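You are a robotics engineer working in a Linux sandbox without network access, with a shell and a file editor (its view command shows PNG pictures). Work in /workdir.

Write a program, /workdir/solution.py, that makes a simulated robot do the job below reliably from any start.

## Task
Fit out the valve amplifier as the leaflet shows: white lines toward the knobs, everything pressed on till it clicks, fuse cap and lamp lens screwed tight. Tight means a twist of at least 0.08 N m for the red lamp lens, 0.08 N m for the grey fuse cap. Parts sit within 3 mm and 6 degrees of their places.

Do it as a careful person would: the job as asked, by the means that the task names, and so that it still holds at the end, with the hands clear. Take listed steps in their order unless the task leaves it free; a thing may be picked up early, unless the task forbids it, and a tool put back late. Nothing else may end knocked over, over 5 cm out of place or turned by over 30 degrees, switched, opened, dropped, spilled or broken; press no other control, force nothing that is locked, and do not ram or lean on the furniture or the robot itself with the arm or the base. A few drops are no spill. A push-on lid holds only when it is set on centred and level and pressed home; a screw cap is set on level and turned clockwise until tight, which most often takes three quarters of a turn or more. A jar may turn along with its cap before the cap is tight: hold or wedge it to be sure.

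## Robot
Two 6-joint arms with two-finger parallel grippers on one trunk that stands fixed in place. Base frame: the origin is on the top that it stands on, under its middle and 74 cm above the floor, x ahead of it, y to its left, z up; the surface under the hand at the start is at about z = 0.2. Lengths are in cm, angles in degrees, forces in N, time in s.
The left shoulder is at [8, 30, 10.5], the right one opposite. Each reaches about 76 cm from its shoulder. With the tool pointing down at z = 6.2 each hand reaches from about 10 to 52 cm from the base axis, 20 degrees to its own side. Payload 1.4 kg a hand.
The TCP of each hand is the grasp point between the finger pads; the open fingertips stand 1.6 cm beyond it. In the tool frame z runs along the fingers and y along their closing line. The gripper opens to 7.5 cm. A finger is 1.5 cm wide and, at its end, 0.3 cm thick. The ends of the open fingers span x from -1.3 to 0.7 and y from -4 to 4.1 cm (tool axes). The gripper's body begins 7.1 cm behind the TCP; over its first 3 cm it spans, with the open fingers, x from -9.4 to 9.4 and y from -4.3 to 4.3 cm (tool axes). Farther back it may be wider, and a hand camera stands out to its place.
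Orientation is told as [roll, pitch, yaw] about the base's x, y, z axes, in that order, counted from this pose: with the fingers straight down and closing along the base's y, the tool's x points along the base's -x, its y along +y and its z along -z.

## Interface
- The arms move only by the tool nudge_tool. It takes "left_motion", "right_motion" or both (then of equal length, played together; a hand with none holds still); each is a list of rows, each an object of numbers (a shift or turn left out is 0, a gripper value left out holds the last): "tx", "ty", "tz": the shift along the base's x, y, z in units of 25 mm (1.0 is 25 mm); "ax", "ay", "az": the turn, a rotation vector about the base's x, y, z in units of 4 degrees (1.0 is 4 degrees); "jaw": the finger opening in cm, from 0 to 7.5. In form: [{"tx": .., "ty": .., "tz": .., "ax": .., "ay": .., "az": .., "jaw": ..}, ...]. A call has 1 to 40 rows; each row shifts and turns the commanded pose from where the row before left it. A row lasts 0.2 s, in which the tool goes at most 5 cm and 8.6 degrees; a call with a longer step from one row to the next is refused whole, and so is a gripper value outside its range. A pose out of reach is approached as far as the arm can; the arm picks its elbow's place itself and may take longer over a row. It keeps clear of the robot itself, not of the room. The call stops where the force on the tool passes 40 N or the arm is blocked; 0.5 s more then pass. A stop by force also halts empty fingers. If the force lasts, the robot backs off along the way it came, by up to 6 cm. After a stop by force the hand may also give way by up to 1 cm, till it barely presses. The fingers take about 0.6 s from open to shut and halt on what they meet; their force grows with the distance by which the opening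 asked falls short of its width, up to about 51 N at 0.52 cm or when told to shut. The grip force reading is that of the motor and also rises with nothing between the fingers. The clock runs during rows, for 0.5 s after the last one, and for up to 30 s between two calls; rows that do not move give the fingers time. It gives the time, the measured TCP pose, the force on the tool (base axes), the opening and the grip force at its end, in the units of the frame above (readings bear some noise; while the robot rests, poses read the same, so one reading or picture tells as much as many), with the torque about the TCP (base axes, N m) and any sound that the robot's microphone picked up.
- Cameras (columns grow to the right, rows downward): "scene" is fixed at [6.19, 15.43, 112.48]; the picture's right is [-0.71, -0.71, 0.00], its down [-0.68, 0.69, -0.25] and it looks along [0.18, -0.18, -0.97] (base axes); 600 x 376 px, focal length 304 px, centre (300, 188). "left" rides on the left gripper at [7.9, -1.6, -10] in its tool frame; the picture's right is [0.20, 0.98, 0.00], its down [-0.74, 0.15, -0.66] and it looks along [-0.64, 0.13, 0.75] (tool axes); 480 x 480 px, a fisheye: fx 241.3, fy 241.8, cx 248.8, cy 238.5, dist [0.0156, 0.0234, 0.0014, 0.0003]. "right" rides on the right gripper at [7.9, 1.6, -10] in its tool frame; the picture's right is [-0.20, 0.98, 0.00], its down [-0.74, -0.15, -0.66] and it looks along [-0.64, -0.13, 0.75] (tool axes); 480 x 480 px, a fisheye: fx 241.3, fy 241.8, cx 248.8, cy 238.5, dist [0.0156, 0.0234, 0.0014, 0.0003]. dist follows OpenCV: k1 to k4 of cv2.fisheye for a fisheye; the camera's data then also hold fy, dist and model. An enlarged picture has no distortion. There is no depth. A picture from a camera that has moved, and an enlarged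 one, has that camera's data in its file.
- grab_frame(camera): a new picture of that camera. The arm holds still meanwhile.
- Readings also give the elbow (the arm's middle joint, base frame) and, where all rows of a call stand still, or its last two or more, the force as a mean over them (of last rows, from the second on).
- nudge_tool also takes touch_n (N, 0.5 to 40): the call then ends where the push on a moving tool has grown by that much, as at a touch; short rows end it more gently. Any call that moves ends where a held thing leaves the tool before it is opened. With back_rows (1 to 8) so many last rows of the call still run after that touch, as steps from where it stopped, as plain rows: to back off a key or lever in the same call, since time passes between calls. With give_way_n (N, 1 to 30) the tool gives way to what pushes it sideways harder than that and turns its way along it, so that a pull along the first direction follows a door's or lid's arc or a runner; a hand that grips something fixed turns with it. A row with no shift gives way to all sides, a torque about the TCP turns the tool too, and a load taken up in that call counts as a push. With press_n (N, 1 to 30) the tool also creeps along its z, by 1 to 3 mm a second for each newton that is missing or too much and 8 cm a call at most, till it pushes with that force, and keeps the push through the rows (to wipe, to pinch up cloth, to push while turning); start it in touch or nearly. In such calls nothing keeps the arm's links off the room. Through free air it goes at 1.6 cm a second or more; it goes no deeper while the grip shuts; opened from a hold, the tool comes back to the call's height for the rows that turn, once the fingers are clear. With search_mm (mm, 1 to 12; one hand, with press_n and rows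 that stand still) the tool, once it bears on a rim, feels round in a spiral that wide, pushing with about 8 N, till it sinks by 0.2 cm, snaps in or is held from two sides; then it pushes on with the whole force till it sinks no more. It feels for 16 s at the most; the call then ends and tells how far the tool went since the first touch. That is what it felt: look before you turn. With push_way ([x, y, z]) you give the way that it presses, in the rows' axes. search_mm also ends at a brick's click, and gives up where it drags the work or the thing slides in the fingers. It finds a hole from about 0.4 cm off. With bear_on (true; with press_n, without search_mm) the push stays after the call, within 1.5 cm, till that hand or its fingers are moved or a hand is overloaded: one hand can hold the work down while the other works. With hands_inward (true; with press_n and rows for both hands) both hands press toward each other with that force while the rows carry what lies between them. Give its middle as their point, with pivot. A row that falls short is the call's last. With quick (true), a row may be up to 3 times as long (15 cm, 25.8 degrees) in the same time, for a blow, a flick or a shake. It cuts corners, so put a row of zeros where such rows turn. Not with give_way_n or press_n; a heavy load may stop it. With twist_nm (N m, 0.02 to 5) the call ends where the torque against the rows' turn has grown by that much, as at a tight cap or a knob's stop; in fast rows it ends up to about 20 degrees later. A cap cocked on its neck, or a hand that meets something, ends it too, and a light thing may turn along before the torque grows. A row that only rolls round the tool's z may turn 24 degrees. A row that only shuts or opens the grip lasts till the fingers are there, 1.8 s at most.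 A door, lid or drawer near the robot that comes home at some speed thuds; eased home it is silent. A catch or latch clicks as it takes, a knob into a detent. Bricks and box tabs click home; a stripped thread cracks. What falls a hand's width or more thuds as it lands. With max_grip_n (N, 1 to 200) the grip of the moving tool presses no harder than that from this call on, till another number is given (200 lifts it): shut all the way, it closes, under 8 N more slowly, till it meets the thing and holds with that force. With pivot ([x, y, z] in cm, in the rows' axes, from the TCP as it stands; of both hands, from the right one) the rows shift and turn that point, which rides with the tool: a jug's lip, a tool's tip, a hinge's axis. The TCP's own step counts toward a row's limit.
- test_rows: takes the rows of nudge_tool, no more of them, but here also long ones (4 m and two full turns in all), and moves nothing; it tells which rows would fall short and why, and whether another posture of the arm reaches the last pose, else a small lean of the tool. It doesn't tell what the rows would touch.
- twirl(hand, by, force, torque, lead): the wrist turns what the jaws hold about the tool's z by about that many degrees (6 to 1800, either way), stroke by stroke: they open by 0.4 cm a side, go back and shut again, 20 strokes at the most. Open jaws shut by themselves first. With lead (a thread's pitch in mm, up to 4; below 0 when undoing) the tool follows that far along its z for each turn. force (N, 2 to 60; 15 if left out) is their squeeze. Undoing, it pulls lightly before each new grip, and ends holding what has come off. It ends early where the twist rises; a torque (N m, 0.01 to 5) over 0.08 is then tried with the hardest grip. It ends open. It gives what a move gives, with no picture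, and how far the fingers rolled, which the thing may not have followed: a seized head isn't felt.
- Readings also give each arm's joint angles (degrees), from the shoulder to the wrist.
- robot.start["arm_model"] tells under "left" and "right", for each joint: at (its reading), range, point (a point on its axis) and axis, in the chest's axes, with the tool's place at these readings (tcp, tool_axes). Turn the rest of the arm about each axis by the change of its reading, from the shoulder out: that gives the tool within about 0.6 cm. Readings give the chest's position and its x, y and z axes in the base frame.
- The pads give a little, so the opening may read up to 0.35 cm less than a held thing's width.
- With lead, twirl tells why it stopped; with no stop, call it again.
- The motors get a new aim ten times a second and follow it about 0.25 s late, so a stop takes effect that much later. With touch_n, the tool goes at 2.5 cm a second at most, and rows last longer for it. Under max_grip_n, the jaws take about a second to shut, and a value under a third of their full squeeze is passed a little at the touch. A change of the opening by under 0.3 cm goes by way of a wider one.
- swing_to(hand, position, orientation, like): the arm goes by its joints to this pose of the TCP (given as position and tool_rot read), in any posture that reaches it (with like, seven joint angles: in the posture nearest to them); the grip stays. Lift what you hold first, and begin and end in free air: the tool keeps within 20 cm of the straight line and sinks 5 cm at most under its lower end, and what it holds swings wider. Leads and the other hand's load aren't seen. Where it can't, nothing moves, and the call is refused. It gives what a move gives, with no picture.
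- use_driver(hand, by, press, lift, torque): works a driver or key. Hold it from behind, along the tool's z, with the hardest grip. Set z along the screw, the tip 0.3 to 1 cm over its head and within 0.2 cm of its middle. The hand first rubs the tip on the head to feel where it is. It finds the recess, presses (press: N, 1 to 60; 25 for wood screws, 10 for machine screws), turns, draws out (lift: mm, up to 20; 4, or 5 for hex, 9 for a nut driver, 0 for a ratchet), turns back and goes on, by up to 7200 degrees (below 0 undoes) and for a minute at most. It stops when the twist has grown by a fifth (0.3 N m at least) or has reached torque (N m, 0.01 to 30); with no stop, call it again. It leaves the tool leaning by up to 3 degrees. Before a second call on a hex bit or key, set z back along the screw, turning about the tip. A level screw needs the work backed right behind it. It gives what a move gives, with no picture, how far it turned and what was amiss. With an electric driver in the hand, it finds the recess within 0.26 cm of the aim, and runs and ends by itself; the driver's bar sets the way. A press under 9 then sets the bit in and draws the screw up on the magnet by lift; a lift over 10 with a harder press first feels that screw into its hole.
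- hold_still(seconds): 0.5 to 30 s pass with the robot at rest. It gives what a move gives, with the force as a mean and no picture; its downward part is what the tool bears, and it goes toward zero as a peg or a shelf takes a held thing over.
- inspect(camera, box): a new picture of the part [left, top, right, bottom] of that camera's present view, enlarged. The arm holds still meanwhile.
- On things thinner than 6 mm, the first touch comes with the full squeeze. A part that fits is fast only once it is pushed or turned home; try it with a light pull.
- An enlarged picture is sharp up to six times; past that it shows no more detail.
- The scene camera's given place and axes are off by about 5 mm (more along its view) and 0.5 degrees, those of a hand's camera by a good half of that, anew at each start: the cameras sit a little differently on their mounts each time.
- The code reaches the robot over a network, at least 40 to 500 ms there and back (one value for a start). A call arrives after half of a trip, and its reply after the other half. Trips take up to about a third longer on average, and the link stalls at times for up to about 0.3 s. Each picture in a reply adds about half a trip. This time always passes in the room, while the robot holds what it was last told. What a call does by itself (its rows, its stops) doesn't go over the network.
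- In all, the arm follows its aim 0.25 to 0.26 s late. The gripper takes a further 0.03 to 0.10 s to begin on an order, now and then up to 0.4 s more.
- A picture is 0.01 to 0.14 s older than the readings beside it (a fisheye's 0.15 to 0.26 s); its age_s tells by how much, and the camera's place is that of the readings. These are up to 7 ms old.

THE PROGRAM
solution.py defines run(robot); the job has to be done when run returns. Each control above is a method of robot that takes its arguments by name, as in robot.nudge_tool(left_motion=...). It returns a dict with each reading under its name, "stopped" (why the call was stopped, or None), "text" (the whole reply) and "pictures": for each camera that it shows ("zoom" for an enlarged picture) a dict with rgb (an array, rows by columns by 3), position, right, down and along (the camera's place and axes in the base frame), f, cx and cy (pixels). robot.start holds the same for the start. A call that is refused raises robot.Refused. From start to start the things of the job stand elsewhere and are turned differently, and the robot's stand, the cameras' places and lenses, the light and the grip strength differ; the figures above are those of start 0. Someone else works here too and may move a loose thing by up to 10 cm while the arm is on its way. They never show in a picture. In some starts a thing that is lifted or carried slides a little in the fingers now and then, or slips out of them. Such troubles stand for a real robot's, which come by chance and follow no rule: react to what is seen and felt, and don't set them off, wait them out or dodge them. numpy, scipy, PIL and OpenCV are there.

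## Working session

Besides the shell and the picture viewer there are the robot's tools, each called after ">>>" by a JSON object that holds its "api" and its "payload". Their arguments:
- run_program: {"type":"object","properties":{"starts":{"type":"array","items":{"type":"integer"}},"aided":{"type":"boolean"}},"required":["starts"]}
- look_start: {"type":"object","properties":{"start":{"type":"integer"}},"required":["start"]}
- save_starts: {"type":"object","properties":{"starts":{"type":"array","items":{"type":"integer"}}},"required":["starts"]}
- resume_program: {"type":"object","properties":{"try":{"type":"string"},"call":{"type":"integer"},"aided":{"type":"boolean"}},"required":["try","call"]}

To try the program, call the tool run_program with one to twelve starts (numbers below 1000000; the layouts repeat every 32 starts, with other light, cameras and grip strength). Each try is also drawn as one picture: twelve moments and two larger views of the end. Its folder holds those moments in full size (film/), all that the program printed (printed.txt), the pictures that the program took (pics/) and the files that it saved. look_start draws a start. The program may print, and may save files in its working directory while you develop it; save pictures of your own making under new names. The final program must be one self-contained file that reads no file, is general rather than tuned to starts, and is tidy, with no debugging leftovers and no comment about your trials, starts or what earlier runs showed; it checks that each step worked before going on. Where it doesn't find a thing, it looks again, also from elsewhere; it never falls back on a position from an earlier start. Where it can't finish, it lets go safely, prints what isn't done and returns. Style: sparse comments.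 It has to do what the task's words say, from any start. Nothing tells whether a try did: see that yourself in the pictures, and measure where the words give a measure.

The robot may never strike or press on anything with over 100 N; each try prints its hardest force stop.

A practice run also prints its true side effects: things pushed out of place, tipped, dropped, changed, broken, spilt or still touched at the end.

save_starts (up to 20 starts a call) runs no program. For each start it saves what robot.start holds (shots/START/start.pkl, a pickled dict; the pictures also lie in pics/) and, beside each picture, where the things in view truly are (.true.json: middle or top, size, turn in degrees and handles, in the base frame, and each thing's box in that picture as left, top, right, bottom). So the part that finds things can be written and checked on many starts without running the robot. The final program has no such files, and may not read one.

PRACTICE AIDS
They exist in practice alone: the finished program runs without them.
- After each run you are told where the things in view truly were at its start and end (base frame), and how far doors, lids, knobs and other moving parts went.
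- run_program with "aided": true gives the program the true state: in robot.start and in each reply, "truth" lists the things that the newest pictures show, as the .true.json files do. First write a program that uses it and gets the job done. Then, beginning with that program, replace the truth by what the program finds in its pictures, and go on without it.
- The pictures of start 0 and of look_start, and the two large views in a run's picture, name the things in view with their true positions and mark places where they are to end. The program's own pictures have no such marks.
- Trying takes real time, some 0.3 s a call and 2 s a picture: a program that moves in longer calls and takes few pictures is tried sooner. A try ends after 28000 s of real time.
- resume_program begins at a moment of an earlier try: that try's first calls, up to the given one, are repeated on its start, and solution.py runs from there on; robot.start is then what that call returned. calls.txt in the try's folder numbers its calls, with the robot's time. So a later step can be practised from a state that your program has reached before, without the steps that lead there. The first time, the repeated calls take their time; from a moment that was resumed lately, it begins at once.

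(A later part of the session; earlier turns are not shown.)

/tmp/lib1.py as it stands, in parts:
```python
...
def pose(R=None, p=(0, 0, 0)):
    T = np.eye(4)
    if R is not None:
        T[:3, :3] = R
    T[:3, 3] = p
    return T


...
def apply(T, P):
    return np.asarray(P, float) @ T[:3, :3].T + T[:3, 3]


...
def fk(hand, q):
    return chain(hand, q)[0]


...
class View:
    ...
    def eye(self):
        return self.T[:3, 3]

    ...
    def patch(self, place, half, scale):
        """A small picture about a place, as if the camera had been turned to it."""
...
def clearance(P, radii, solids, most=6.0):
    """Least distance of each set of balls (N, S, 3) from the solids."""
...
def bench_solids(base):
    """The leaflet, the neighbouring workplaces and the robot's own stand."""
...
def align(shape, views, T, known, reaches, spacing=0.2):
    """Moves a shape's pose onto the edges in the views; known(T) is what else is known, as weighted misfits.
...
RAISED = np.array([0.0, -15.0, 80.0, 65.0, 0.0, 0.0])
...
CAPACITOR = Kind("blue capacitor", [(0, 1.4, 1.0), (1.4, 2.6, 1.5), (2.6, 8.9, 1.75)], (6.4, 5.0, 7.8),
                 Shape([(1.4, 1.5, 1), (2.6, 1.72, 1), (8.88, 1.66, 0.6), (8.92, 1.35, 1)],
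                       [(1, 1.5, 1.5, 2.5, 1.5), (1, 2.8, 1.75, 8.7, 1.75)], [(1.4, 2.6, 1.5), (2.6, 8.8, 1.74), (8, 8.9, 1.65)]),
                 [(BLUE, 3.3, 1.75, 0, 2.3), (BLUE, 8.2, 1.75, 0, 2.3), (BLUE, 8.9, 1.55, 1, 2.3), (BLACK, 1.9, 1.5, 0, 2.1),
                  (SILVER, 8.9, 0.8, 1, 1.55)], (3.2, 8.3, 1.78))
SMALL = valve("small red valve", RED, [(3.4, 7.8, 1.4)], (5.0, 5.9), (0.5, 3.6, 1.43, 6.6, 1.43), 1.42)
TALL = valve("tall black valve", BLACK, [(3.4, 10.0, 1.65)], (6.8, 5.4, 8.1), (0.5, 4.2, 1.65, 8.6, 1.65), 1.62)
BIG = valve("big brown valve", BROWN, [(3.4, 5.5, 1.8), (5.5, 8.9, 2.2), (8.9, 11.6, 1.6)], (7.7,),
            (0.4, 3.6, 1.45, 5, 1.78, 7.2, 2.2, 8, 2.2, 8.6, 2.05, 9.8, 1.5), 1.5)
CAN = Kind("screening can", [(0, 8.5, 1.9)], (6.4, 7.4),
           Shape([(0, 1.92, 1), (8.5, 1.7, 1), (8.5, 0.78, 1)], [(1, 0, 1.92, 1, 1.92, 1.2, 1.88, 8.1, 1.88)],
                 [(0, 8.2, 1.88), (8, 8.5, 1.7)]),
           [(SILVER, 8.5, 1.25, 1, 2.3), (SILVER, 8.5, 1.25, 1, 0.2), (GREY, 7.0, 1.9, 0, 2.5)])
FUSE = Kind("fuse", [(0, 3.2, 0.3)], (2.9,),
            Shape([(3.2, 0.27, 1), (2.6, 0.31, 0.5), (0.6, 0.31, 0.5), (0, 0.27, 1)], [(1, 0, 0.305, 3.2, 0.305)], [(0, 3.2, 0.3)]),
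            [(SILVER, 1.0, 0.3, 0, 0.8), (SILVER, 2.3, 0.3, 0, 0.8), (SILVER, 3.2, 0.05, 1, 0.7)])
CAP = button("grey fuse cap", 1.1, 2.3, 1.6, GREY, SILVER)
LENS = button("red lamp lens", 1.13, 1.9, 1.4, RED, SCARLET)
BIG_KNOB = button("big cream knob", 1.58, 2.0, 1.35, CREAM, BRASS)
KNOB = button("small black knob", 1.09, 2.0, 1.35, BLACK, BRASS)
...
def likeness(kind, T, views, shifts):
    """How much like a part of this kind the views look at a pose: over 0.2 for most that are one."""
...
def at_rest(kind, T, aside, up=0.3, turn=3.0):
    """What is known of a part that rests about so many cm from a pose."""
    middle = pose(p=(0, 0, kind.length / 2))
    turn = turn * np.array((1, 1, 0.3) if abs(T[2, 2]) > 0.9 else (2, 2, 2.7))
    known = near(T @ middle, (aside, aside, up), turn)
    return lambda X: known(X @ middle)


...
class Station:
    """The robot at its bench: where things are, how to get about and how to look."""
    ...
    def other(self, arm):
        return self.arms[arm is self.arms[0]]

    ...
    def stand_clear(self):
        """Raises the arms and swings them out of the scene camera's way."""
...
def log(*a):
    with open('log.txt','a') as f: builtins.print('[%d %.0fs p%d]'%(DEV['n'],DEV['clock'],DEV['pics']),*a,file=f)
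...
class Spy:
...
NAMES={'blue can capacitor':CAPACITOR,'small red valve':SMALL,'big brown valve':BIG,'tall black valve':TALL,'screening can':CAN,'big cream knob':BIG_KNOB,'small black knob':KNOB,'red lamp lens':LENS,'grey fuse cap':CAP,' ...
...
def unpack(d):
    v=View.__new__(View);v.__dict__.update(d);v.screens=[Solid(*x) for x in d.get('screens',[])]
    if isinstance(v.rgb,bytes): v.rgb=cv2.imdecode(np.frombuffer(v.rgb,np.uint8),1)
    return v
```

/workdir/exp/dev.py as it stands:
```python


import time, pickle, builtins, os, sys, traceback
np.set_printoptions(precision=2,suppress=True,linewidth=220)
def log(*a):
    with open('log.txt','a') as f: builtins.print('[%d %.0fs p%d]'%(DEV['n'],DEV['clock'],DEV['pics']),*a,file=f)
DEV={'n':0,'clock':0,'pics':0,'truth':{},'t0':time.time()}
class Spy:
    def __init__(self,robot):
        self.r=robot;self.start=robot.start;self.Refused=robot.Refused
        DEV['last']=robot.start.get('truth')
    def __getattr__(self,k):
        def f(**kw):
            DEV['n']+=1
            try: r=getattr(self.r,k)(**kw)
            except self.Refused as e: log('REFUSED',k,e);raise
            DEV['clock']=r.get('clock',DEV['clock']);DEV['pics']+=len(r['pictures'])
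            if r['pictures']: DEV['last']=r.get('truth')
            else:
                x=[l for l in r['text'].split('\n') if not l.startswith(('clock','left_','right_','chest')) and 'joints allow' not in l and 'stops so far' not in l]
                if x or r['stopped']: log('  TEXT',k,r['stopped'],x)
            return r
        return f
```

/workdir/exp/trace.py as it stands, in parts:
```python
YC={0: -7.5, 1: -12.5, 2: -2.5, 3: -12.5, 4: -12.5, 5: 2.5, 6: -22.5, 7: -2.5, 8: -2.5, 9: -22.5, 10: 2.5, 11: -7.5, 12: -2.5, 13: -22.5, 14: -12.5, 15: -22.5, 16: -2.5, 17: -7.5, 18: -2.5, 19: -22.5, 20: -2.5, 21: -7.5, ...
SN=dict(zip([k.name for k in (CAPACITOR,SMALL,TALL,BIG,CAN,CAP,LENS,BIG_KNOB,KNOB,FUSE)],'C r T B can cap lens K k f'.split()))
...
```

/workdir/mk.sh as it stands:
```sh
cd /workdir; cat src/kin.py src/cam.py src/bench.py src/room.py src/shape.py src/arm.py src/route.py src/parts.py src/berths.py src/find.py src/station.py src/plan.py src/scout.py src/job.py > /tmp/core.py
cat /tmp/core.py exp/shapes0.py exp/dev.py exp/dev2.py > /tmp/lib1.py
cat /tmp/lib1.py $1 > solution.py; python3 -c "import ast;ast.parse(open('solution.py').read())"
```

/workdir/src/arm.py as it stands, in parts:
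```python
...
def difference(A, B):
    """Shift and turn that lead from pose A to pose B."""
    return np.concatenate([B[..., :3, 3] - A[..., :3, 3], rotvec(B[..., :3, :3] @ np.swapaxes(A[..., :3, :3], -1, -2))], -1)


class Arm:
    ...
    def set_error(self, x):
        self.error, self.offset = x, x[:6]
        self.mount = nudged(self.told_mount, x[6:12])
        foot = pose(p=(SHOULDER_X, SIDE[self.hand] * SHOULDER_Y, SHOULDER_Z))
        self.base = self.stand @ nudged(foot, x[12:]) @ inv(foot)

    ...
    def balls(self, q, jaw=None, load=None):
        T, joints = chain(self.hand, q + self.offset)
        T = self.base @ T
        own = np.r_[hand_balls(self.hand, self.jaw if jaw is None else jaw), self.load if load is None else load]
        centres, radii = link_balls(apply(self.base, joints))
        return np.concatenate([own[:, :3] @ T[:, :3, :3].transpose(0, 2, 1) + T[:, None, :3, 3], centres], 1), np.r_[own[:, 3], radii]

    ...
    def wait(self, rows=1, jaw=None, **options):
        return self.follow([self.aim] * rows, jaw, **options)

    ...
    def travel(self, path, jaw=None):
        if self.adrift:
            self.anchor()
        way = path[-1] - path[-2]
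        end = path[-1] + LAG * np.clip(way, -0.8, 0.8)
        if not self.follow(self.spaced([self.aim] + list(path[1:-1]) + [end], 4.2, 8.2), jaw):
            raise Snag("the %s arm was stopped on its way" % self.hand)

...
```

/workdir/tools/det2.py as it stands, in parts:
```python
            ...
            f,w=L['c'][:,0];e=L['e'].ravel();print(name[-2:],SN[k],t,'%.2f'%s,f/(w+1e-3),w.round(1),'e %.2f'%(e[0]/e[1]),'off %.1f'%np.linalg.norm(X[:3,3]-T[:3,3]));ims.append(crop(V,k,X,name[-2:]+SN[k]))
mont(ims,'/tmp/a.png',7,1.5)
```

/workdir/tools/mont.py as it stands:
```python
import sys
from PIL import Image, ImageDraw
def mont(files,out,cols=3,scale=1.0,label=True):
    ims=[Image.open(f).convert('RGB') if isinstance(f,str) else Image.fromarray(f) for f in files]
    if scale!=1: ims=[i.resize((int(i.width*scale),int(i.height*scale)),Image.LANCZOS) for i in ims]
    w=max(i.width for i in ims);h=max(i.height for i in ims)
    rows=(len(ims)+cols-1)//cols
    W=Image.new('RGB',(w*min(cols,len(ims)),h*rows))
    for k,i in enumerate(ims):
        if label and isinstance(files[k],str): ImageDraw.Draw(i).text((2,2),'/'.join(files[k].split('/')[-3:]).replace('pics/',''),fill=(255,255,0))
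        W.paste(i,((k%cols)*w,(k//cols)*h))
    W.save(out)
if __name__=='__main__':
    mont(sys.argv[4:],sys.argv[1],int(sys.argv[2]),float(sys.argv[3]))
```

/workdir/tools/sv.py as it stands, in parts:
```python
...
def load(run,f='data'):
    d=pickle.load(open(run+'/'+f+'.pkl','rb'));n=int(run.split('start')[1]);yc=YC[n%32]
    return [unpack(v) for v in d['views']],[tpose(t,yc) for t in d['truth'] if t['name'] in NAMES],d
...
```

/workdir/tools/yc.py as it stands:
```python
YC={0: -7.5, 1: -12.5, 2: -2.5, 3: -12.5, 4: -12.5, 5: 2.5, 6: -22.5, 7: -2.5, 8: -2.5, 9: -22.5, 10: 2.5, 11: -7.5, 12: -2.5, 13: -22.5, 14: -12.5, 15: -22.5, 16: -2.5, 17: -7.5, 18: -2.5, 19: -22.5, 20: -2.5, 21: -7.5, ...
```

```bash
cd /workdir; cat > tools/ev.sh <<'E'
for r in "$@"; do echo "== $r"; grep -E "FOUND|SNAG|SEATED|FAILED|CRASH|END|TEXT|press False|put down|REFUSED" runs/$r/log.txt | grep -v "heard: snap'\]\|torque grew" | sed -E 's/^\[([0-9]+) [0-9]+s p[0-9]+\]/\1/; s/ +/ /g; s/-?\.00?\b/.0/g; s/(; )?the commanded pose.*//; s/TEXT nudge_tool//; s/out of reach, approached as far as the arm can//; s/\(the readings are from after the stop\)//' | grep -vE "SEATED \w+ \[\.0 \.0 (\.0|-\.3)\] yaw -?[012]?(\.0)? ?tilt 0 fitted True" | awk '/FOUND/{s=$1" FOUND";for(i=3;i<=NF;i++){if($i~/\?/)s=s" "$i; if($i~/^ERR/)s=s" "$(i-3)" "$(i-2)" "$(i-1)" "$i" "$(i+1)" "$(i+2)};print s;next}{print}' | cut -c1-${W:-150} | head -${N:-40}; done
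E
sed -i 's/ s\/-?\\.00?\\b\/0\/g;/ s\/([[ ])-?\\.00?\\b\/\\10\/g;/' tools/lg.sh; cat tools/lg.sh; N=60 sh tools/ev.sh 022_start7
```

```text
sed -n "/${2:-.}/,/${3:-XXXX}/p" runs/$1/log.txt | sed -E 's/^\[([0-9]+) [0-9]+s p[0-9]+\]/\1/; s/ +/ /g; s/np.float64//g; s/([[ ])-?\.00?\b/\10/g; s/the commanded pose.*//' | cut -c1-${4:-260}
== 022_start7
118 FOUND T? f?
171 SEATED C [1.0 1.0 .5] yaw 45.0 tilt 21 fitted False
174 SNAG the blue capacitor is not where it was @ fit:1960 fetch:1925 pick:1712
210 FOUND C? T? f?
256 FOUND C? T? f?
288 SNAG the blue capacitor is held so that it can't be fitted @ fit:1962 insert:1858 offer:1832 plan_seat:1812
289 SNAG the blue capacitor is held so that it can't be fitted @ fit:1962 insert:1858 offer:1818 plan_seat:1812
290 SNAG the blue capacitor is held so that it can't be fitted @ fit:1962 insert:1858 offer:1818 plan_seat:1812
291 SNAG the blue capacitor is held so that it can't be fitted @ fit:1962 insert:1858 offer:1818 plan_seat:1812
292 SNAG the blue capacitor is held so that it can't be fitted @ fit:1962 insert:1858 offer:1818 plan_seat:1812
293 SNAG the blue capacitor is held so that it can't be fitted @ fit:1962 insert:1858 offer:1818 plan_seat:1812
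294 SNAG the blue capacitor is held so that it can't be fitted @ fit:1962 insert:1858 offer:1818 plan_seat:1812
295 SNAG the blue capacitor is held so that it can't be fitted @ fit:1962 insert:1858 offer:1818 plan_seat:1812
296 SNAG the blue capacitor is held so that it can't be fitted @ fit:1962 insert:1858 offer:1818 plan_seat:1812
297 SNAG the blue capacitor is held so that it can't be fitted @ fit:1962 insert:1858 offer:1818 plan_seat:1812
298 FAILED 0 the blue capacitor is held so that it can't be fitted
306 put down C[-21.1 -3.5 4.5]
311 SNAG the blue capacitor is not where it was @ fit:1960 fetch:1921 study:1647
341 FOUND C? T? f?
403 FOUND C? T?
414  None ["left hand : row 7 (row 7: the arm would meet the robot's body; short by 0.4 cm and 0.0 degrees)"]
415  None ["left hand : row 1 (row 1: the arm would meet the robot's body; short by 2.5 cm and 3.0 degrees)"]
415 SNAG the left arm was stopped @ fit:1960 fetch:1925 pick:1718 home_in:803 pulse:785
432  None ["left hand : row 1 (row 1: the arm would meet the robot's body; short by 0.4 cm and 0.0 degrees)"]
432 SNAG the left arm was stopped @ fit:1960 fetch:1925 pick:1718 home_in:803 pulse:785
447  None ["left hand : row 1 (row 1: the arm would meet the robot's body; short by 1.3 cm and 2.0 degrees)"]
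447 SNAG the left arm was stopped @ fit:1960 fetch:1925 pick:1718 home_in:803 pulse:785
461  None ["left hand : row 1 (row 1: the arm would meet the robot's body; short by 1.5 cm and 4.0 degrees)"]
461 SNAG the left arm was stopped @ fit:1960 fetch:1925 pick:1718 home_in:803 pulse:785
463  None ["left hand : row 3 (row 3: the arm would meet the robot's body; short by 0.5 cm and 0.0 degrees)"]
469 SNAG the blue capacitor is not where it was @ fit:1960 fetch:1921 study:1647
487 FOUND C? T?
539 FOUND C?
563 put down C[-21.1 -15.7 1.7]L89
721  None ['heard: pop']
727 SEATED can [.0 .0 .1] yaw tilt 0 fitted True
812 put down B[-20.6 -7.6 1.6]L-179
852 SNAG the big brown valve is not where it was @ fit:1962 insert:1869 check:1879
885 FOUND C? B?
944 FOUND C? B?
991 FOUND C? B?
991 SNAG no big brown valve is to be seen @ fit:1960 fetch:1918
1046 FOUND C? B?
1046 SNAG no big brown valve is to be seen @ fit:1960 fetch:1918
1105 FOUND C? B?
1105 SNAG no big brown valve is to be seen @ fit:1960 fetch:1918
1159 FOUND C? B?
1159 SNAG no big brown valve is to be seen @ fit:1960 fetch:1918
1212 FOUND C? B?
1212 SNAG no big brown valve is to be seen @ fit:1960 fetch:1918
1262 FOUND C? B?
1262 SNAG no big brown valve is to be seen @ fit:1960 fetch:1918
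1313 FOUND C? B?
1313 SNAG no big brown valve is to be seen @ fit:1960 fetch:1918
1375 FOUND C? B?
1375 SNAG no big brown valve is to be seen @ fit:1960 fetch:1918
1436 FOUND C? B?
1436 SNAG no big brown valve is to be seen @ fit:1960 fetch:1918
1488 FOUND C? B?
1488 SNAG no big brown valve is to be seen @ fit:1960 fetch:1918
```

```bash
cd /workdir; sh tools/lg.sh 022_start7 "STEP 0" "SNAG" | head -60; echo ...; sh tools/lg.sh 022_start7 "^\[812 " "SNAG"
```

```text
118 STEP 0 C cpu21 real185
118 study C[-2.8 18.1 4.6]
122 study 2 [.07 -.13 -.15][0 .1 0] 0.55 sh [0 -.03 -.03] [.09 .44 -.11] ERR[.1 -.3 -.3] tilt13/13 yaw89
122 like 0.58
122 line False -27.0 unseen 158 yaw63
125 study 3 [-.04 .11 .01][.2 -.1 0] 0.54 sh [0 -.03 0] [.14 .35 -.12] [-.17 .24 .09] ERR[.1 -.2 -.3] tilt13/13 yaw63
125 like 0.61
125 line False 0.0 unseen 158 yaw63
128 study 4 [-.05 .14 .11][0 -.1 0] 0.54 sh [0 -.02 .04] [.19 .19 -.20] [-.11 .11 -.04] [-.11 .11 -.03] ERR[0 0 -.2] tilt13/13 yaw63
128 like 0.61
128 line False 2.0 unseen 154 yaw65
131 study 5 [-.01 .04 .04][.1 -.1 0] 0.52 sh [.01 -.02 .03] [.19 .14 -.22] [-.09 .06 -.05] [-.08 .07 -.04] [-.14 .08 -.14] ERR[0 0 -.1] tilt14/13 yaw65
131 like 0.61
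131 line False 0.0 unseen 154 yaw65
131 pick C[-2.8 18.2 4.6] right turn-60 tilt30 h7.8 jaw+2.4 cost 8.3
134 pick 1 [.02 -.07 -.02][-1.0 -.2 0] 0.71 sh [.11 .14 -.01] ERR[0 0 -.1] tilt13/13 yaw65
134 like 0.34
139 grip 3.37 True
140 seat 90 False turn-60 tilt30 h8.0
147 reg [.14 -.07 .01] 0.60 way [-.6 -.3 .8]
147 reg [.07 .11 -.08] 0.94 way [-.6 .7 .4]
147 measure 2 [-.13 .13 .11][1.0 -.7 0] 0.67 sh [-.01 -.01 .02] [0 .01 -.02] ERR[0 0 .1] tilt1/1 yaw64
147 line True -64.1 unseen 0 yaw0
147 seat 40 False turn4 tilt29 h7.8
156 reg [.17 .09 0] 0.60 way [-.5 -.4 .8]
156 reg [.12 .13 -.06] 0.90 way [-.6 .7 .4]
156 measure 2 [-.05 -.18 .07][-.3 0 .1] 0.65 sh [-.01 -.01 .02] [.01 .01 -.02] ERR[0 -.1 .1] tilt1/1 yaw-0
156 line True -0.1 unseen 0 yaw-0
165 press True dip:0.98 2:0.90 3:0.85 4:0.81 4:0.81 4:0.81
171 check 2 [0 0 .07][0 0 0] 0.27 sh [.03 .16 -.26] [.28 .38 .33] ERR[-1.0 -1.0 -.4] tilt0/21 yaw-5
171 line True 3.5 unseen 0 yaw-2
171 SEATED C [1.0 1.0 .5] yaw 45.0 tilt 21 fitted False
171 pick C[7.8 3.0 10.9] right turn20 tilt30 h6.4 jaw+2.4 cost 1.0
174 pick 1 [-.01 .03 0][.3 .3 0] 0.33 sh [.83 .78 .40] ERR[-1.0 -1.0 -.4] tilt0/21 yaw-2
174 like 0.08
174 SNAG the blue capacitor is not where it was @ fit:1960 fetch:1925 pick:1712
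...
812 put down B[-20.6 -7.6 1.6]L-179
812 study B[-20.6 -7.6 1.6]L-179
817 study 1 [-.24 .17 -.01][0 .3 -.2] 0.47 sh [-.14 .10 .09] ERR[0 0 -.4] tilt86/84
817 like 0.29
817 line False 0.0 unseen 202 tilt86/84
817 pick B[-20.9 -7.4 1.6]L-179 right turn160 tilt65 h7.7 jaw+2.4 cost 10.2
820 pick 1 [-.02 .03 -.15][0 1.5 .3] 0.58 sh [-.15 .16 .18] ERR[0 0 -.4] tilt84/84
820 like 0.29
823 grip 4.23 True
824 seat -70 False turn160 tilt66 h7.7
831 reg [.15 .13 .43] 0.22 way [-.1 -.9 .4]
831 reg [.09 -.10 .21] 0.59 way [-.8 .3 .6]
831 measure 2 [-.16 -.17 -.19][-.5 .5 0] 0.52 sh [.12 .06 -.04] [0 0 0] ERR[0 0 .1] tilt2/1 yaw9
831 line True -11.5 unseen 0 yaw-3
831 seat -80 False turn172 tilt66 h7.9
837 reg [.08 .12 .37] 0.22 way [-.1 -.9 .4]
837 reg [-.01 .01 -.03] 0.90 way [-.7 .4 .6]
837 measure 2 [.06 .01 .05][.4 .2 0] 0.54 sh [.05 .08 -.08] [0 0 0] ERR[.1 0 .1] tilt0/0 yaw-3
837 line True -0.5 unseen 0 yaw-3
846 press True dip:1.24 2:0.89 3:0.87 4:0.86 4:0.83 4:0.82
852 check 2 [0 0 -.20][-.3 .1 0] 0.24 sh [-.34 .23 -.06] [-.02 .17 -.14] ERR[0 -6.6 -.2] tilt0/0 yaw-79
852 like 0.01
852 SNAG the big brown valve is not where it was @ fit:1962 insert:1869 check:1879
```

View /workdir/runs/022_start7/film.png

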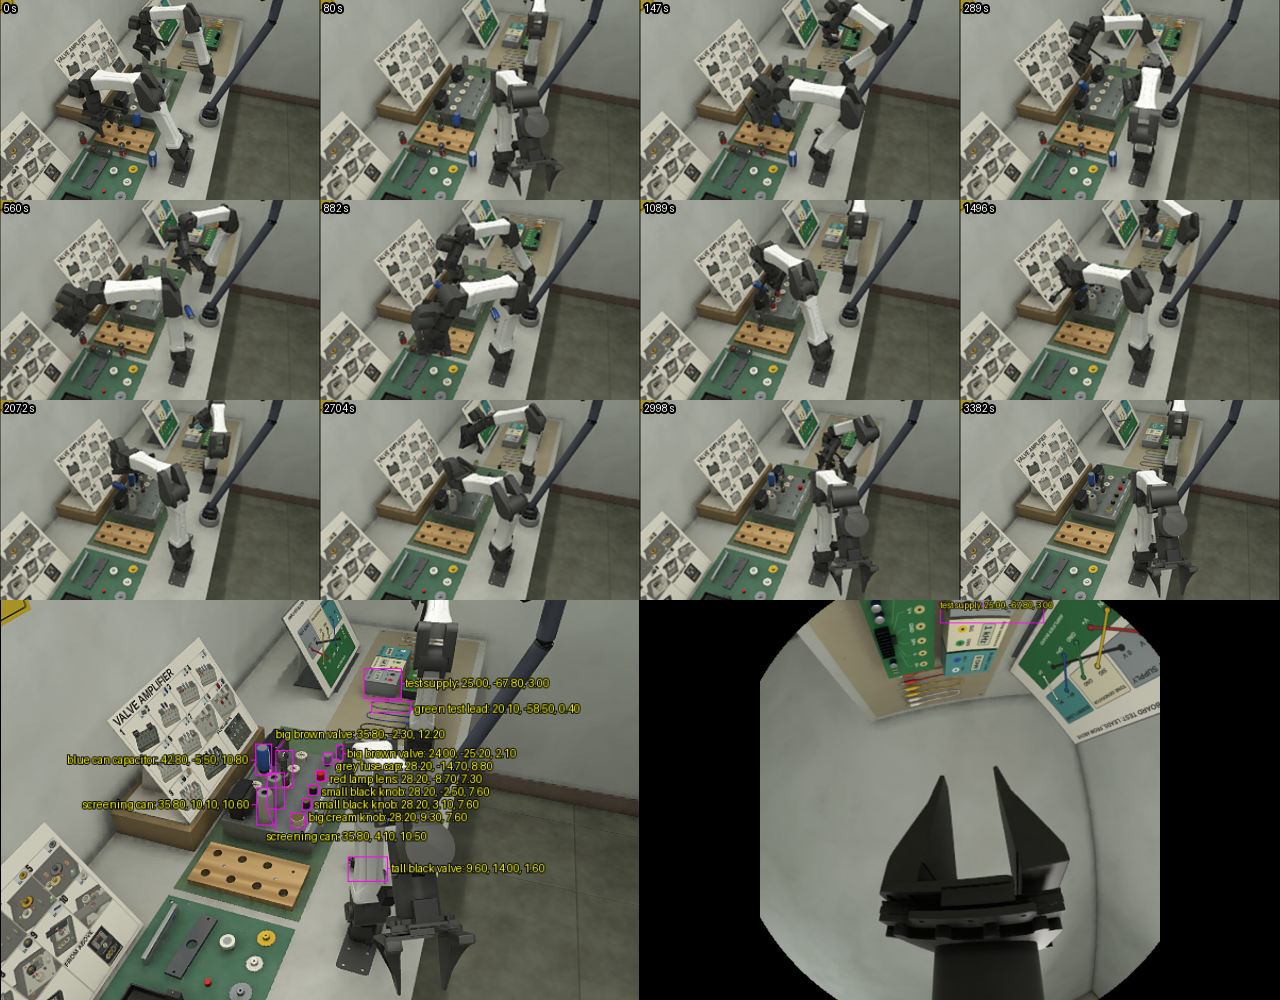

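```bash
cd /workdir; sh tools/lg.sh 022_start24 "STEP 4" "SEATED" 200 | grep -v "reg\|measure" | head -30; echo ...; sh tools/lg.sh 022_start24 "^\[1828 .*SNAG" "SNAG" | tail -22;  sh tools/lg.sh 022_start24 "STEP 10" "STEP 11" | tail -16; sh tools/lg.sh 022_start7 "STEP 9" | grep -E "press|check|stroke F|home"
```

```text
323 STEP 4 can cpu31 real657
323 study can[-15.7 -35.4 4.4]
324 study 1 [-.30 -.26 .12][-1.9 2.0 0] 0.51 sh [0 0 .02] ERR[-.2 -.1 .1] tilt3/0
324 like 0.36
324 pick can[-15.9 -35.5 4.5] left turn90 tilt50 h6.4 jaw+2.4 cost 1.7
328 pick 1 [.15 .09 0][1.2 -1.9 0] 0.73 sh [.17 .02 .13] ERR[-.2 -.1 .1] tilt1/0
328 like 0.08
328 SNAG the screening can is not where it was @ fit:1960 fetch:1925 pick:1712
339 survey 176 4
342 close B[-26.8 -27.1 2.4]L73 0.03 ERR[-30.0 -50.1 -4.0] tilt86/0
345 close cap[-25.2 -35.3 1.3] 0.00 ERR[-3.7 -39.7 .1] tilt2/0
348 close cap[-26.3 -27.9 1.3] 0.02 ERR[-4.8 -32.3 .1] tilt2/0
351 close cap[-16.2 -32.1 1.3] 0.04 ERR[5.3 -36.5 .1] tilt7/0
354 close cap[-26.6 -25.8 1.4] 0.00 ERR[-5.1 -30.2 .2] tilt1/0
354 FOUND can[-15.7 -35.4 4.4]0.46 B? f? cap?
389 survey 1193 19
392 close B[3.2 23.2 6.2] 0.20 ERR[0 .2 -.2] tilt0/0 yaw-171
395 close f[-9.7 23.0 1.8] 0.11 ERR[-.1 0 0] tilt1/0
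398 close cap[-21.4 4.3 1.3] 0.27 ERR[.1 -.1 .1] tilt1/0
401 close cap[-3.4 44.5 1.3] 0.26 ERR[18.1 40.1 .1] tilt4/0
404 close cap[10.2 4.9 7.4] 0.04 ERR[31.7 .5 6.2] tilt8/0
407 close cap[-31.1 -23.6 1.2] 0.04 ERR[-9.6 -28.0 0] tilt4/0
407 FOUND B[3.2 23.0 6.4]0.30 f? cap?
407 study can[-15.7 -35.4 4.4]
409 study 1 [.29 .19 .04][1.1 -2.0 0] 0.45 sh [0 0 .01] ERR[.1 .1 .1] tilt2/0
409 like 0.28
409 pick can[-15.6 -35.3 4.5] left turn80 tilt55 h6.4 jaw+2.4 cost 2.1
412 pick 1 [-.12 -.02 0][-.3 1.7 0] 0.67 sh [-.14 -.24 .13] ERR[.1 .1 .1] tilt1/0
412 like 0.10
418 grip 3.81 True
...
1828 SNAG the right arm was stopped on its way @ fit:1962 insert:1858 offer:1827 aimed_views:1791 go:1250 travel:752
1829 seat -180 True turn110 tilt20 h1.6
1834 reg [.06 .05 .13] 0.64 way [-.3 .6 .8]
1834 reg [-.08 -.12 .02] 0.72 way [-.5 -.5 .7]
1834 measure 2 [-.10 .02 -.10][.3 0 0] 0.74 sh [-.01 .01 0] [.01 -.01 0] ERR[0 0 0] tilt1/1
1841 press True dip:0.60 2:-0.05 3:-0.09 4:-0.12 4:-0.12 4:-0.13
1850 stroke True 150 of 150 0.12 2.13 Mz 0.03
1857 stroke True 150 of 150 0.12 2.11 Mz 0.08
1863 stroke True 150 of 150 0.12 2.11 Mz 0.08
1871 stroke True 150 of 150 0.12 2.13 Mz 0.04
1877 TEXT nudge_tool stopped in row 27 (right hand): the torque grew by the amount asked; 
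1877 stroke False 125 of 150 0.12 2.12 Mz -0.03
1884 TEXT nudge_tool stopped in row 3 (right hand): the torque grew by the amount asked; 
1884 stroke False 5 of 150 0.18 2.11 Mz -0.07
1891 TEXT nudge_tool stopped in row 3 (right hand): the torque grew by the amount asked; 
1891 stroke False 5 of 150 0.18 2.14 Mz -0.12
1896 check 1 [0 0 0][0 0 0] 0.00 sh [0 0 0] ERR[0 0 .3] tilt0/0
1896 like 0.00
1896 SNAG the grey fuse cap is not where it was @ fit:1962 insert:1869 check:1879
1201 press True dip:0.48 2:0.10 3:0.07 4:0.05 4:0.05 4:0.05
1210 stroke True 120 of 120 0.12 2.15 Mz 0.06
1216 stroke True 120 of 120 0.12 2.17 Mz 0.03
1223 stroke True 120 of 120 0.12 2.16 Mz 0.06
1229 stroke True 120 of 120 0.12 2.13 Mz 0.07
1237 stroke True 120 of 120 0.12 2.15 Mz 0.07
1243 stroke True 120 of 120 0.12 2.2 Mz 0.14
1249 TEXT nudge_tool stopped in row 3 (right hand): the torque grew by the amount asked; 
1249 stroke False 10 of 120 0.12 2.14 Mz 0.2
1256 TEXT nudge_tool stopped in row 3 (right hand): the torque grew by the amount asked; 
1256 stroke False 5 of 120 0.18 2.19 Mz -0.22
1262 TEXT nudge_tool stopped in row 3 (right hand): the torque grew by the amount asked; 
1262 stroke False 5 of 120 0.18 2.18 Mz -0.11
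1267 check 1 [0 0 -.16][.1 .1 0] 0.59 sh [.04 -.01 -.16] ERR[0 0 .1] tilt0/0
1267 SEATED lens [0 0 -.3] yaw tilt 0 fitted True
1267 STEP 11 cap cpu134 real2867
1612 press True dip:1.65 2:1.27 3:0.73 4:0.31 4:0.05 4:0.06
1618 check 2 [0 0 -.08][0 -.2 0] 0.38 sh [-.19 .26 -.01] [-.37 .18 -.07] ERR[0 0 -.1] tilt0/0
1648 press True dip:0.54 2:0.01 3:0.00 4:-0.02 4:-0.02 4:-0.02
1684 stroke False 115 of 150 0.12 2.18 Mz -0.12
1693 stroke False 5 of 150 0.18 2.17 Mz -0.12
1700 stroke False 5 of 150 0.18 2.18 Mz -0.14
1705 check 1 [0 0 -.16][-.4 0 0] 0.46 sh [.18 -.13 -.16] ERR[0 0 .1] tilt0/0
1806 press False dip:1.05 2:0.43 3:0.40 4:0.40 4:0.42 4:0.42
1823 press False dip:1.22 2:0.51 3:0.48 4:0.46 4:0.46 4:0.47
1838 press False dip:1.24 2:0.50 3:0.45 4:0.45 4:0.43 4:0.43
1853 press False dip:1.11 2:0.53 3:0.49 4:0.46 4:0.47 4:0.45
1869 press True dip:1.10 2:0.50 3:0.45 4:0.22 4:0.07 4:-0.06
1904 stroke False 125 of 150 0.12 2.07 Mz -0.1
1911 stroke False 10 of 150 0.18 2.12 Mz 0.18
1918 stroke False 5 of 150 0.18 2.07 Mz -0.02
1923 check 1 [0 0 -.12][-1.0 .5 0] 0.65 sh [-.02 -.21 -.12] ERR[0 0 .2] tilt1/0
1943 press True dip:0.15 2:-0.14
1949 check 2 [0 0 .07][.4 0 0] 0.71 sh [-.14 .22 .14] [.08 -.09 -.07] ERR[0 0 .1] tilt0/0
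1978 press True dip:0.47 2:-0.11
1984 check 2 [0 0 -.10][.3 .5 0] 0.59 sh [.09 .05 -.08] [.09 .01 -.01] ERR[0 0 -.1] tilt1/0
2014 press True dip:0.55 2:-0.16
2020 check 2 [0 0 .05][-.2 -.1 0] 0.64 sh [.04 -.02 .14] [.09 -.11 -.09] ERR[0 0 .1] tilt0/0
```

```bash
cd /workdir; cat >> tools/sv.py <<'E'
KINDS=(CAPACITOR,SMALL,TALL,BIG,CAN,CAP,LENS,BIG_KNOB,KNOB,FUSE);KN={k.name:k for k in KINDS};SN=dict(zip(KINDS,'C r T B can cap lens K k f'.split()))
def records(run,tags=None):
    with open(run+'/views.pkl','rb') as f:
        while True:
            try: r=pickle.load(f)
            except (EOFError,pickle.UnpicklingError): return
            if tags is None or r[1] in tags: yield r
def ycof(run): return YC[int(run.split('start')[1].split('_')[0])%32]
def mid(k,T): return apply(T,(0,0,k.length/2))
def tdist(k,T,truth,yc):
    L=[mid(k,T)-(np.array(t['centre'])-[35,yc,0]) for t in truth or [] if NAMES.get(t['name']) is k]
    return min(L,key=np.linalg.norm) if L else np.ones(3)*99
E
cat > tools/cl.py <<'E'
import sys;sys.path[:0]=['tools']
from sv import *
import collections
D=collections.defaultdict(list);ims=[]
for run in sorted(glob.glob('runs/022*')):
    yc=ycof(run)
    for n,tag,V,a,truth in records(run,('close','study','pick')):
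        k=KN[a[0]];V=[unpack(v) for v in V][-1:]
        if not V or V[0].eye[2]>70: continue
        T=a[2][1] if tag=='close' else a[1]
        T,share,sh=align(k.shape,V,T,at_rest(k,T,.4,.1),(1.0,.4,.15),.15*min(1,2*k.radius));lk=likeness(k,T,V,sh);e=np.linalg.norm(tdist(k,T,truth,yc))
        D[k,e<1].append((share,lk))
        if (e<1 and lk<.2) or (e>1 and share>.4 and lk>.08):
            v=V[0].patch(mid(k,T),k.length*.55+1,70/(k.length*.55+1));im=np.clip(v.rgb,0,255).astype(np.uint8);cv2.putText(im,'%s %s %.2f %.2f'%(SN[k],'T' if e<1 else 'F',share,lk),(0,10),0,.4,(255,0,255));ims.append(im)
for k in KINDS:
    print(SN[k],'T',' '.join('%d/%d'%(100*a,100*b) for a,b in sorted(D[k,True],key=lambda x:x[0]*x[1])[:8]),' F',' '.join('%d/%d'%(100*a,100*b) for a,b in sorted(D[k,False],key=lambda x:-x[0]*x[1])[:8]))
mont(ims[:45],'/tmp/a.png',9)
E
rm -f /tmp/a.png; python3 tools/cl.py
```

```text
C T 33/1 24/5 68/19 64/21 68/21 52/29 64/25 67/27  F 42/13 41/10 30/9 22/13 22/12 25/10 28/7 40/4
r T 53/10 60/18 57/25 43/44 54/41 59/38 53/42 54/42  F 
T T 60/10 53/14 60/13 57/20 48/26 50/25 50/26 51/26  F 26/13 28/10 25/5 19/7 25/5 48/2 30/4 29/3
B T 49/15 49/17 54/16 44/20 51/17 50/18 49/19 47/21  F 47/6 39/5 28/6 28/5 40/3 28/4 33/3 35/3
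can T 47/7 59/10 71/20 66/25 66/32 73/29  F 
cap T 75/14 63/22 77/22 69/25 76/23 71/26 75/26 79/26  F 36/26 37/20 27/25 26/20 26/20 21/23 25/19 20/23
lens T 73/22 64/38 68/64 68/65  F 
K T 62/36  F 
k T 73/20 79/20 69/53  F 
f T 71/9 78/9 71/11 75/11 76/11 75/12 72/12 74/13  F 41/17 36/17 40/11 37/9 69/3 52/4 58/2 30/3
```

View /tmp/a.png

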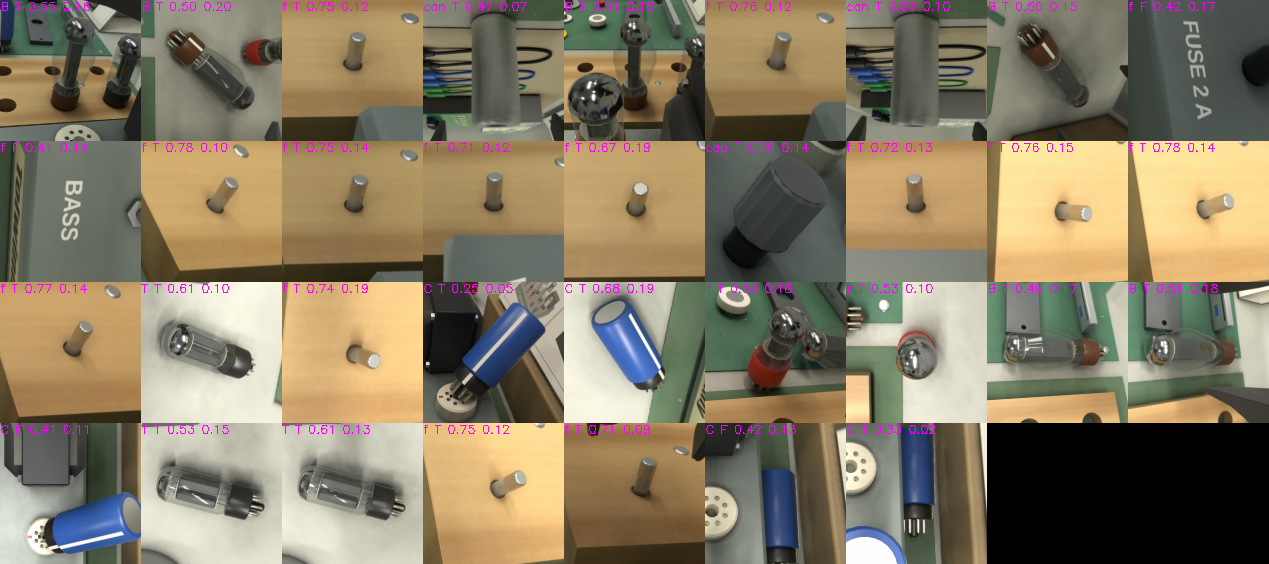

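```bash
cd /workdir; grep -h "posture" runs/022*/log.txt | cut -c1-330; cat > exp/r13.py <<'E'
def run(robot):
    n=int(os.getcwd().split('start')[-1]);rng=np.random.default_rng(n)
    st=Station(Spy(robot));st.stand_clear();arm=st.arms[n%2];arm.travel([arm.q,RAISED]);arm.wait(2,4.0 if n%4<2 else 7.5);out=[]
    for a in st.arms: a.set_error(np.zeros(18))
    body=bench_solids(np.eye(4))[-8:]
    for k in range(260):
        while True:
            q=rng.uniform((-110,-50,30,-86,-86,-115),(110,90,172,86,86,115),(300,6))
            P,r=arm.balls(q);low=(P[...,2]-r).min(1);c=clearance(P[:,:-7],r[:-7],body,12.)
            ok=(low>0)&((c<1.5)|(k%4==0))&(P[:,0,0]>-5)
            if ok.any(): break
        Q=np.linspace(arm.aim,q[ok][0],200)[np.r_[np.linspace(0,130,12),np.linspace(133,199,29)].astype(int)]
        T=fk(arm.hand,Q);steps=difference(T[:-1],T[1:])/np.repeat([2.5,4.0],3)
        try: r=robot.test_rows(**{arm.hand+'_motion':[dict(zip(("tx","ty","tz","ax","ay","az"),map(float,s))) for s in steps]})
        except robot.Refused as e: log(e);continue
        out.append((arm.hand,Q,r['text'],arm.gap,st.other(arm).q))
    pickle.dump(out,open('data.pkl','wb'))
E
sh mk.sh exp/r13.py
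```

```text
[1828 3704s p690]   TEXT nudge_tool None ["right hand out of reach, approached as far as the arm can: row 18 (row 18: the arm can't take that pose from this posture; short by 1.3 cm and 4.0 degrees)"]
```

>>> {"api": "run_program", "payload": {"starts": [8,3], "aided": true}}

```text
start 8: the program ran to its end; ended at 31 s after 266 calls; force stops 0; side effects: none; picture: runs/023_start8/film.png
truly, at the start (base frame, cm): white cartridge fuse middle [25.4, 20.5, 1.8], turned 90.0 degrees; blue can capacitor middle [12.7, 11.2, 4.5], turned 15.0 degrees; blue can capacitor middle [31.8, 20.5, 5.0], turned -72.0 degrees; small red valve middle [53.2, 22.1, 3.9], turned 167.0 degrees; small red valve middle [35.2, 34.2, 4.1], turned -101.0 degrees; screening can middle [21.8, -31.7, 4.4], turned 157.0 degrees; screening can middle [59.6, -30.3, 4.3], turned -30.0 degrees; big brown valve middle [44.6, 26.9, 6.4], turned -78.0 degrees; big brown valve middle [43.2, 34.5, 2.5], turned 165.0 degrees; tall black valve middle [28.1, 38.1, 1.8], turned -7.0 degrees; grey fuse cap middle [18.5, -10.5, 1.2], turned 7.0 degrees; red lamp lens middle [18.8, -20.9, 1.0], turned -13.0 degrees; big cream knob middle [29.1, -22.5, 1.2], turned 124.0 degrees; small black knob middle [39.7, -30.6, 1.2], turned 111.0 degrees; small black knob middle [11.2, -12.3, 1.0], turned -180.0 degrees; clamp bridge middle [39.1, 44.5, 0.6], turned -94.0 degrees
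truly, at the end (base frame, cm): white cartridge fuse middle [25.4, 20.5, 1.8], turned 90.0 degrees; blue can capacitor middle [12.7, 11.2, 4.5], turned 15.0 degrees; blue can capacitor middle [31.8, 20.5, 5.0], turned -72.0 degrees; small red valve middle [53.2, 22.1, 3.9], turned 167.0 degrees; small red valve middle [35.2, 34.2, 4.1], turned -101.0 degrees; screening can middle [21.8, -31.7, 4.4], turned 157.0 degrees; screening can middle [59.6, -30.3, 4.3], turned -30.0 degrees; big brown valve middle [44.6, 26.9, 6.4], turned -78.0 degrees; big brown valve middle [43.2, 34.5, 2.5], turned 165.0 degrees; tall black valve middle [28.1, 38.1, 1.8], turned -7.0 degrees; grey fuse cap middle [18.5, -10.5, 1.2], turned 7.0 degrees; red lamp lens middle [18.8, -20.9, 1.0], turned -13.0 degrees; big cream knob middle [29.1, -22.5, 1.2], turned 124.0 degrees; small black knob middle [39.7, -30.6, 1.2], turned 111.0 degrees; small black knob middle [11.2, -12.3, 1.0], turned -180.0 degrees; green plug middle [10.7, -60.3, 0.8], turned 90.0 degrees

start 3: the program ran to its end; ended at 36 s after 266 calls; force stops 0; side effects: none; picture: runs/023_start3/film.png
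truly, at the start (base frame, cm): blue can capacitor middle [38.2, 16.9, 5.0], turned -84.0 degrees; blue can capacitor middle [39.3, 24.6, 4.6], turned 31.0 degrees; small red valve middle [33.0, 24.9, 4.1], turned 31.0 degrees; small red valve middle [15.0, 15.5, 3.9], turned -95.0 degrees; screening can middle [13.1, -38.0, 4.3], turned -66.0 degrees; screening can middle [49.8, -40.5, 4.4], turned 7.0 degrees; big brown valve middle [58.9, 20.8, 2.0], turned 83.0 degrees; big brown valve middle [13.0, 6.6, 2.0], turned -4.0 degrees; tall black valve middle [53.3, 12.3, 1.7], turned 97.0 degrees; grey fuse cap middle [43.9, -39.4, 1.3], turned 149.0 degrees; red lamp lens middle [14.8, -27.9, 1.0], turned 11.0 degrees; big cream knob middle [44.3, -56.0, 1.0], turned -157.0 degrees; small black knob middle [10.5, -12.6, 1.0], turned 26.0 degrees; small black knob middle [35.0, -41.2, 1.2], turned 84.0 degrees; black test lead middle [20.1, -54.5, 0.4]; clamp bridge middle [39.0, 34.5, 0.6], turned -93.0 degrees
truly, at the end (base frame, cm): blue can capacitor middle [38.2, 16.9, 5.0], turned -84.0 degrees; blue can capacitor middle [39.3, 24.6, 4.6], turned 31.0 degrees; small red valve middle [33.0, 24.9, 4.1], turned 31.0 degrees; small red valve middle [15.0, 15.5, 3.9], turned -95.0 degrees; screening can middle [13.1, -38.0, 4.3], turned -66.0 degrees; screening can middle [49.8, -40.5, 4.4], turned 7.0 degrees; big brown valve middle [58.9, 20.8, 2.0], turned 83.0 degrees; big brown valve middle [13.0, 6.6, 2.0], turned -4.0 degrees; tall black valve middle [53.3, 12.3, 1.7], turned 97.0 degrees; grey fuse cap middle [43.9, -39.4, 1.3], turned 149.0 degrees; red lamp lens middle [14.8, -27.9, 1.0], turned 11.0 degrees; big cream knob middle [44.3, -56.0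, 1.0], turned -157.0 degrees; small black knob middle [10.5, -12.6, 1.0], turned 26.0 degrees; small black knob middle [35.0, -41.2, 1.2], turned 84.0 degrees; black spindle hub middle [26.5, 66.5, 0.8], turned 90.0 degrees; amplifier chassis middle [35.0, -12.5, 6.6], turned -90.0 degrees
```

```bash
cd /workdir; python3 - <<'E'
import pickle,glob,re,collections
D=[x for f in sorted(glob.glob('runs/02[3-9]*/data.pkl')) for x in pickle.load(open(f,'rb'))];print(len(D))
for d in D[:3]: print(d[2][:700],'\n')
E
```

```text
520
every row is in reach 

right hand would fall short: row 36, 37, 38, 39, 40 (row 36: the arm would meet the robot's body; short by 0.9 cm and 2.0 degrees; no clear posture reaches the last pose from here; it does with the tool turned by [-14.0, 26.0, -6.0] degrees about the base axes) 

every row is in reach 
```

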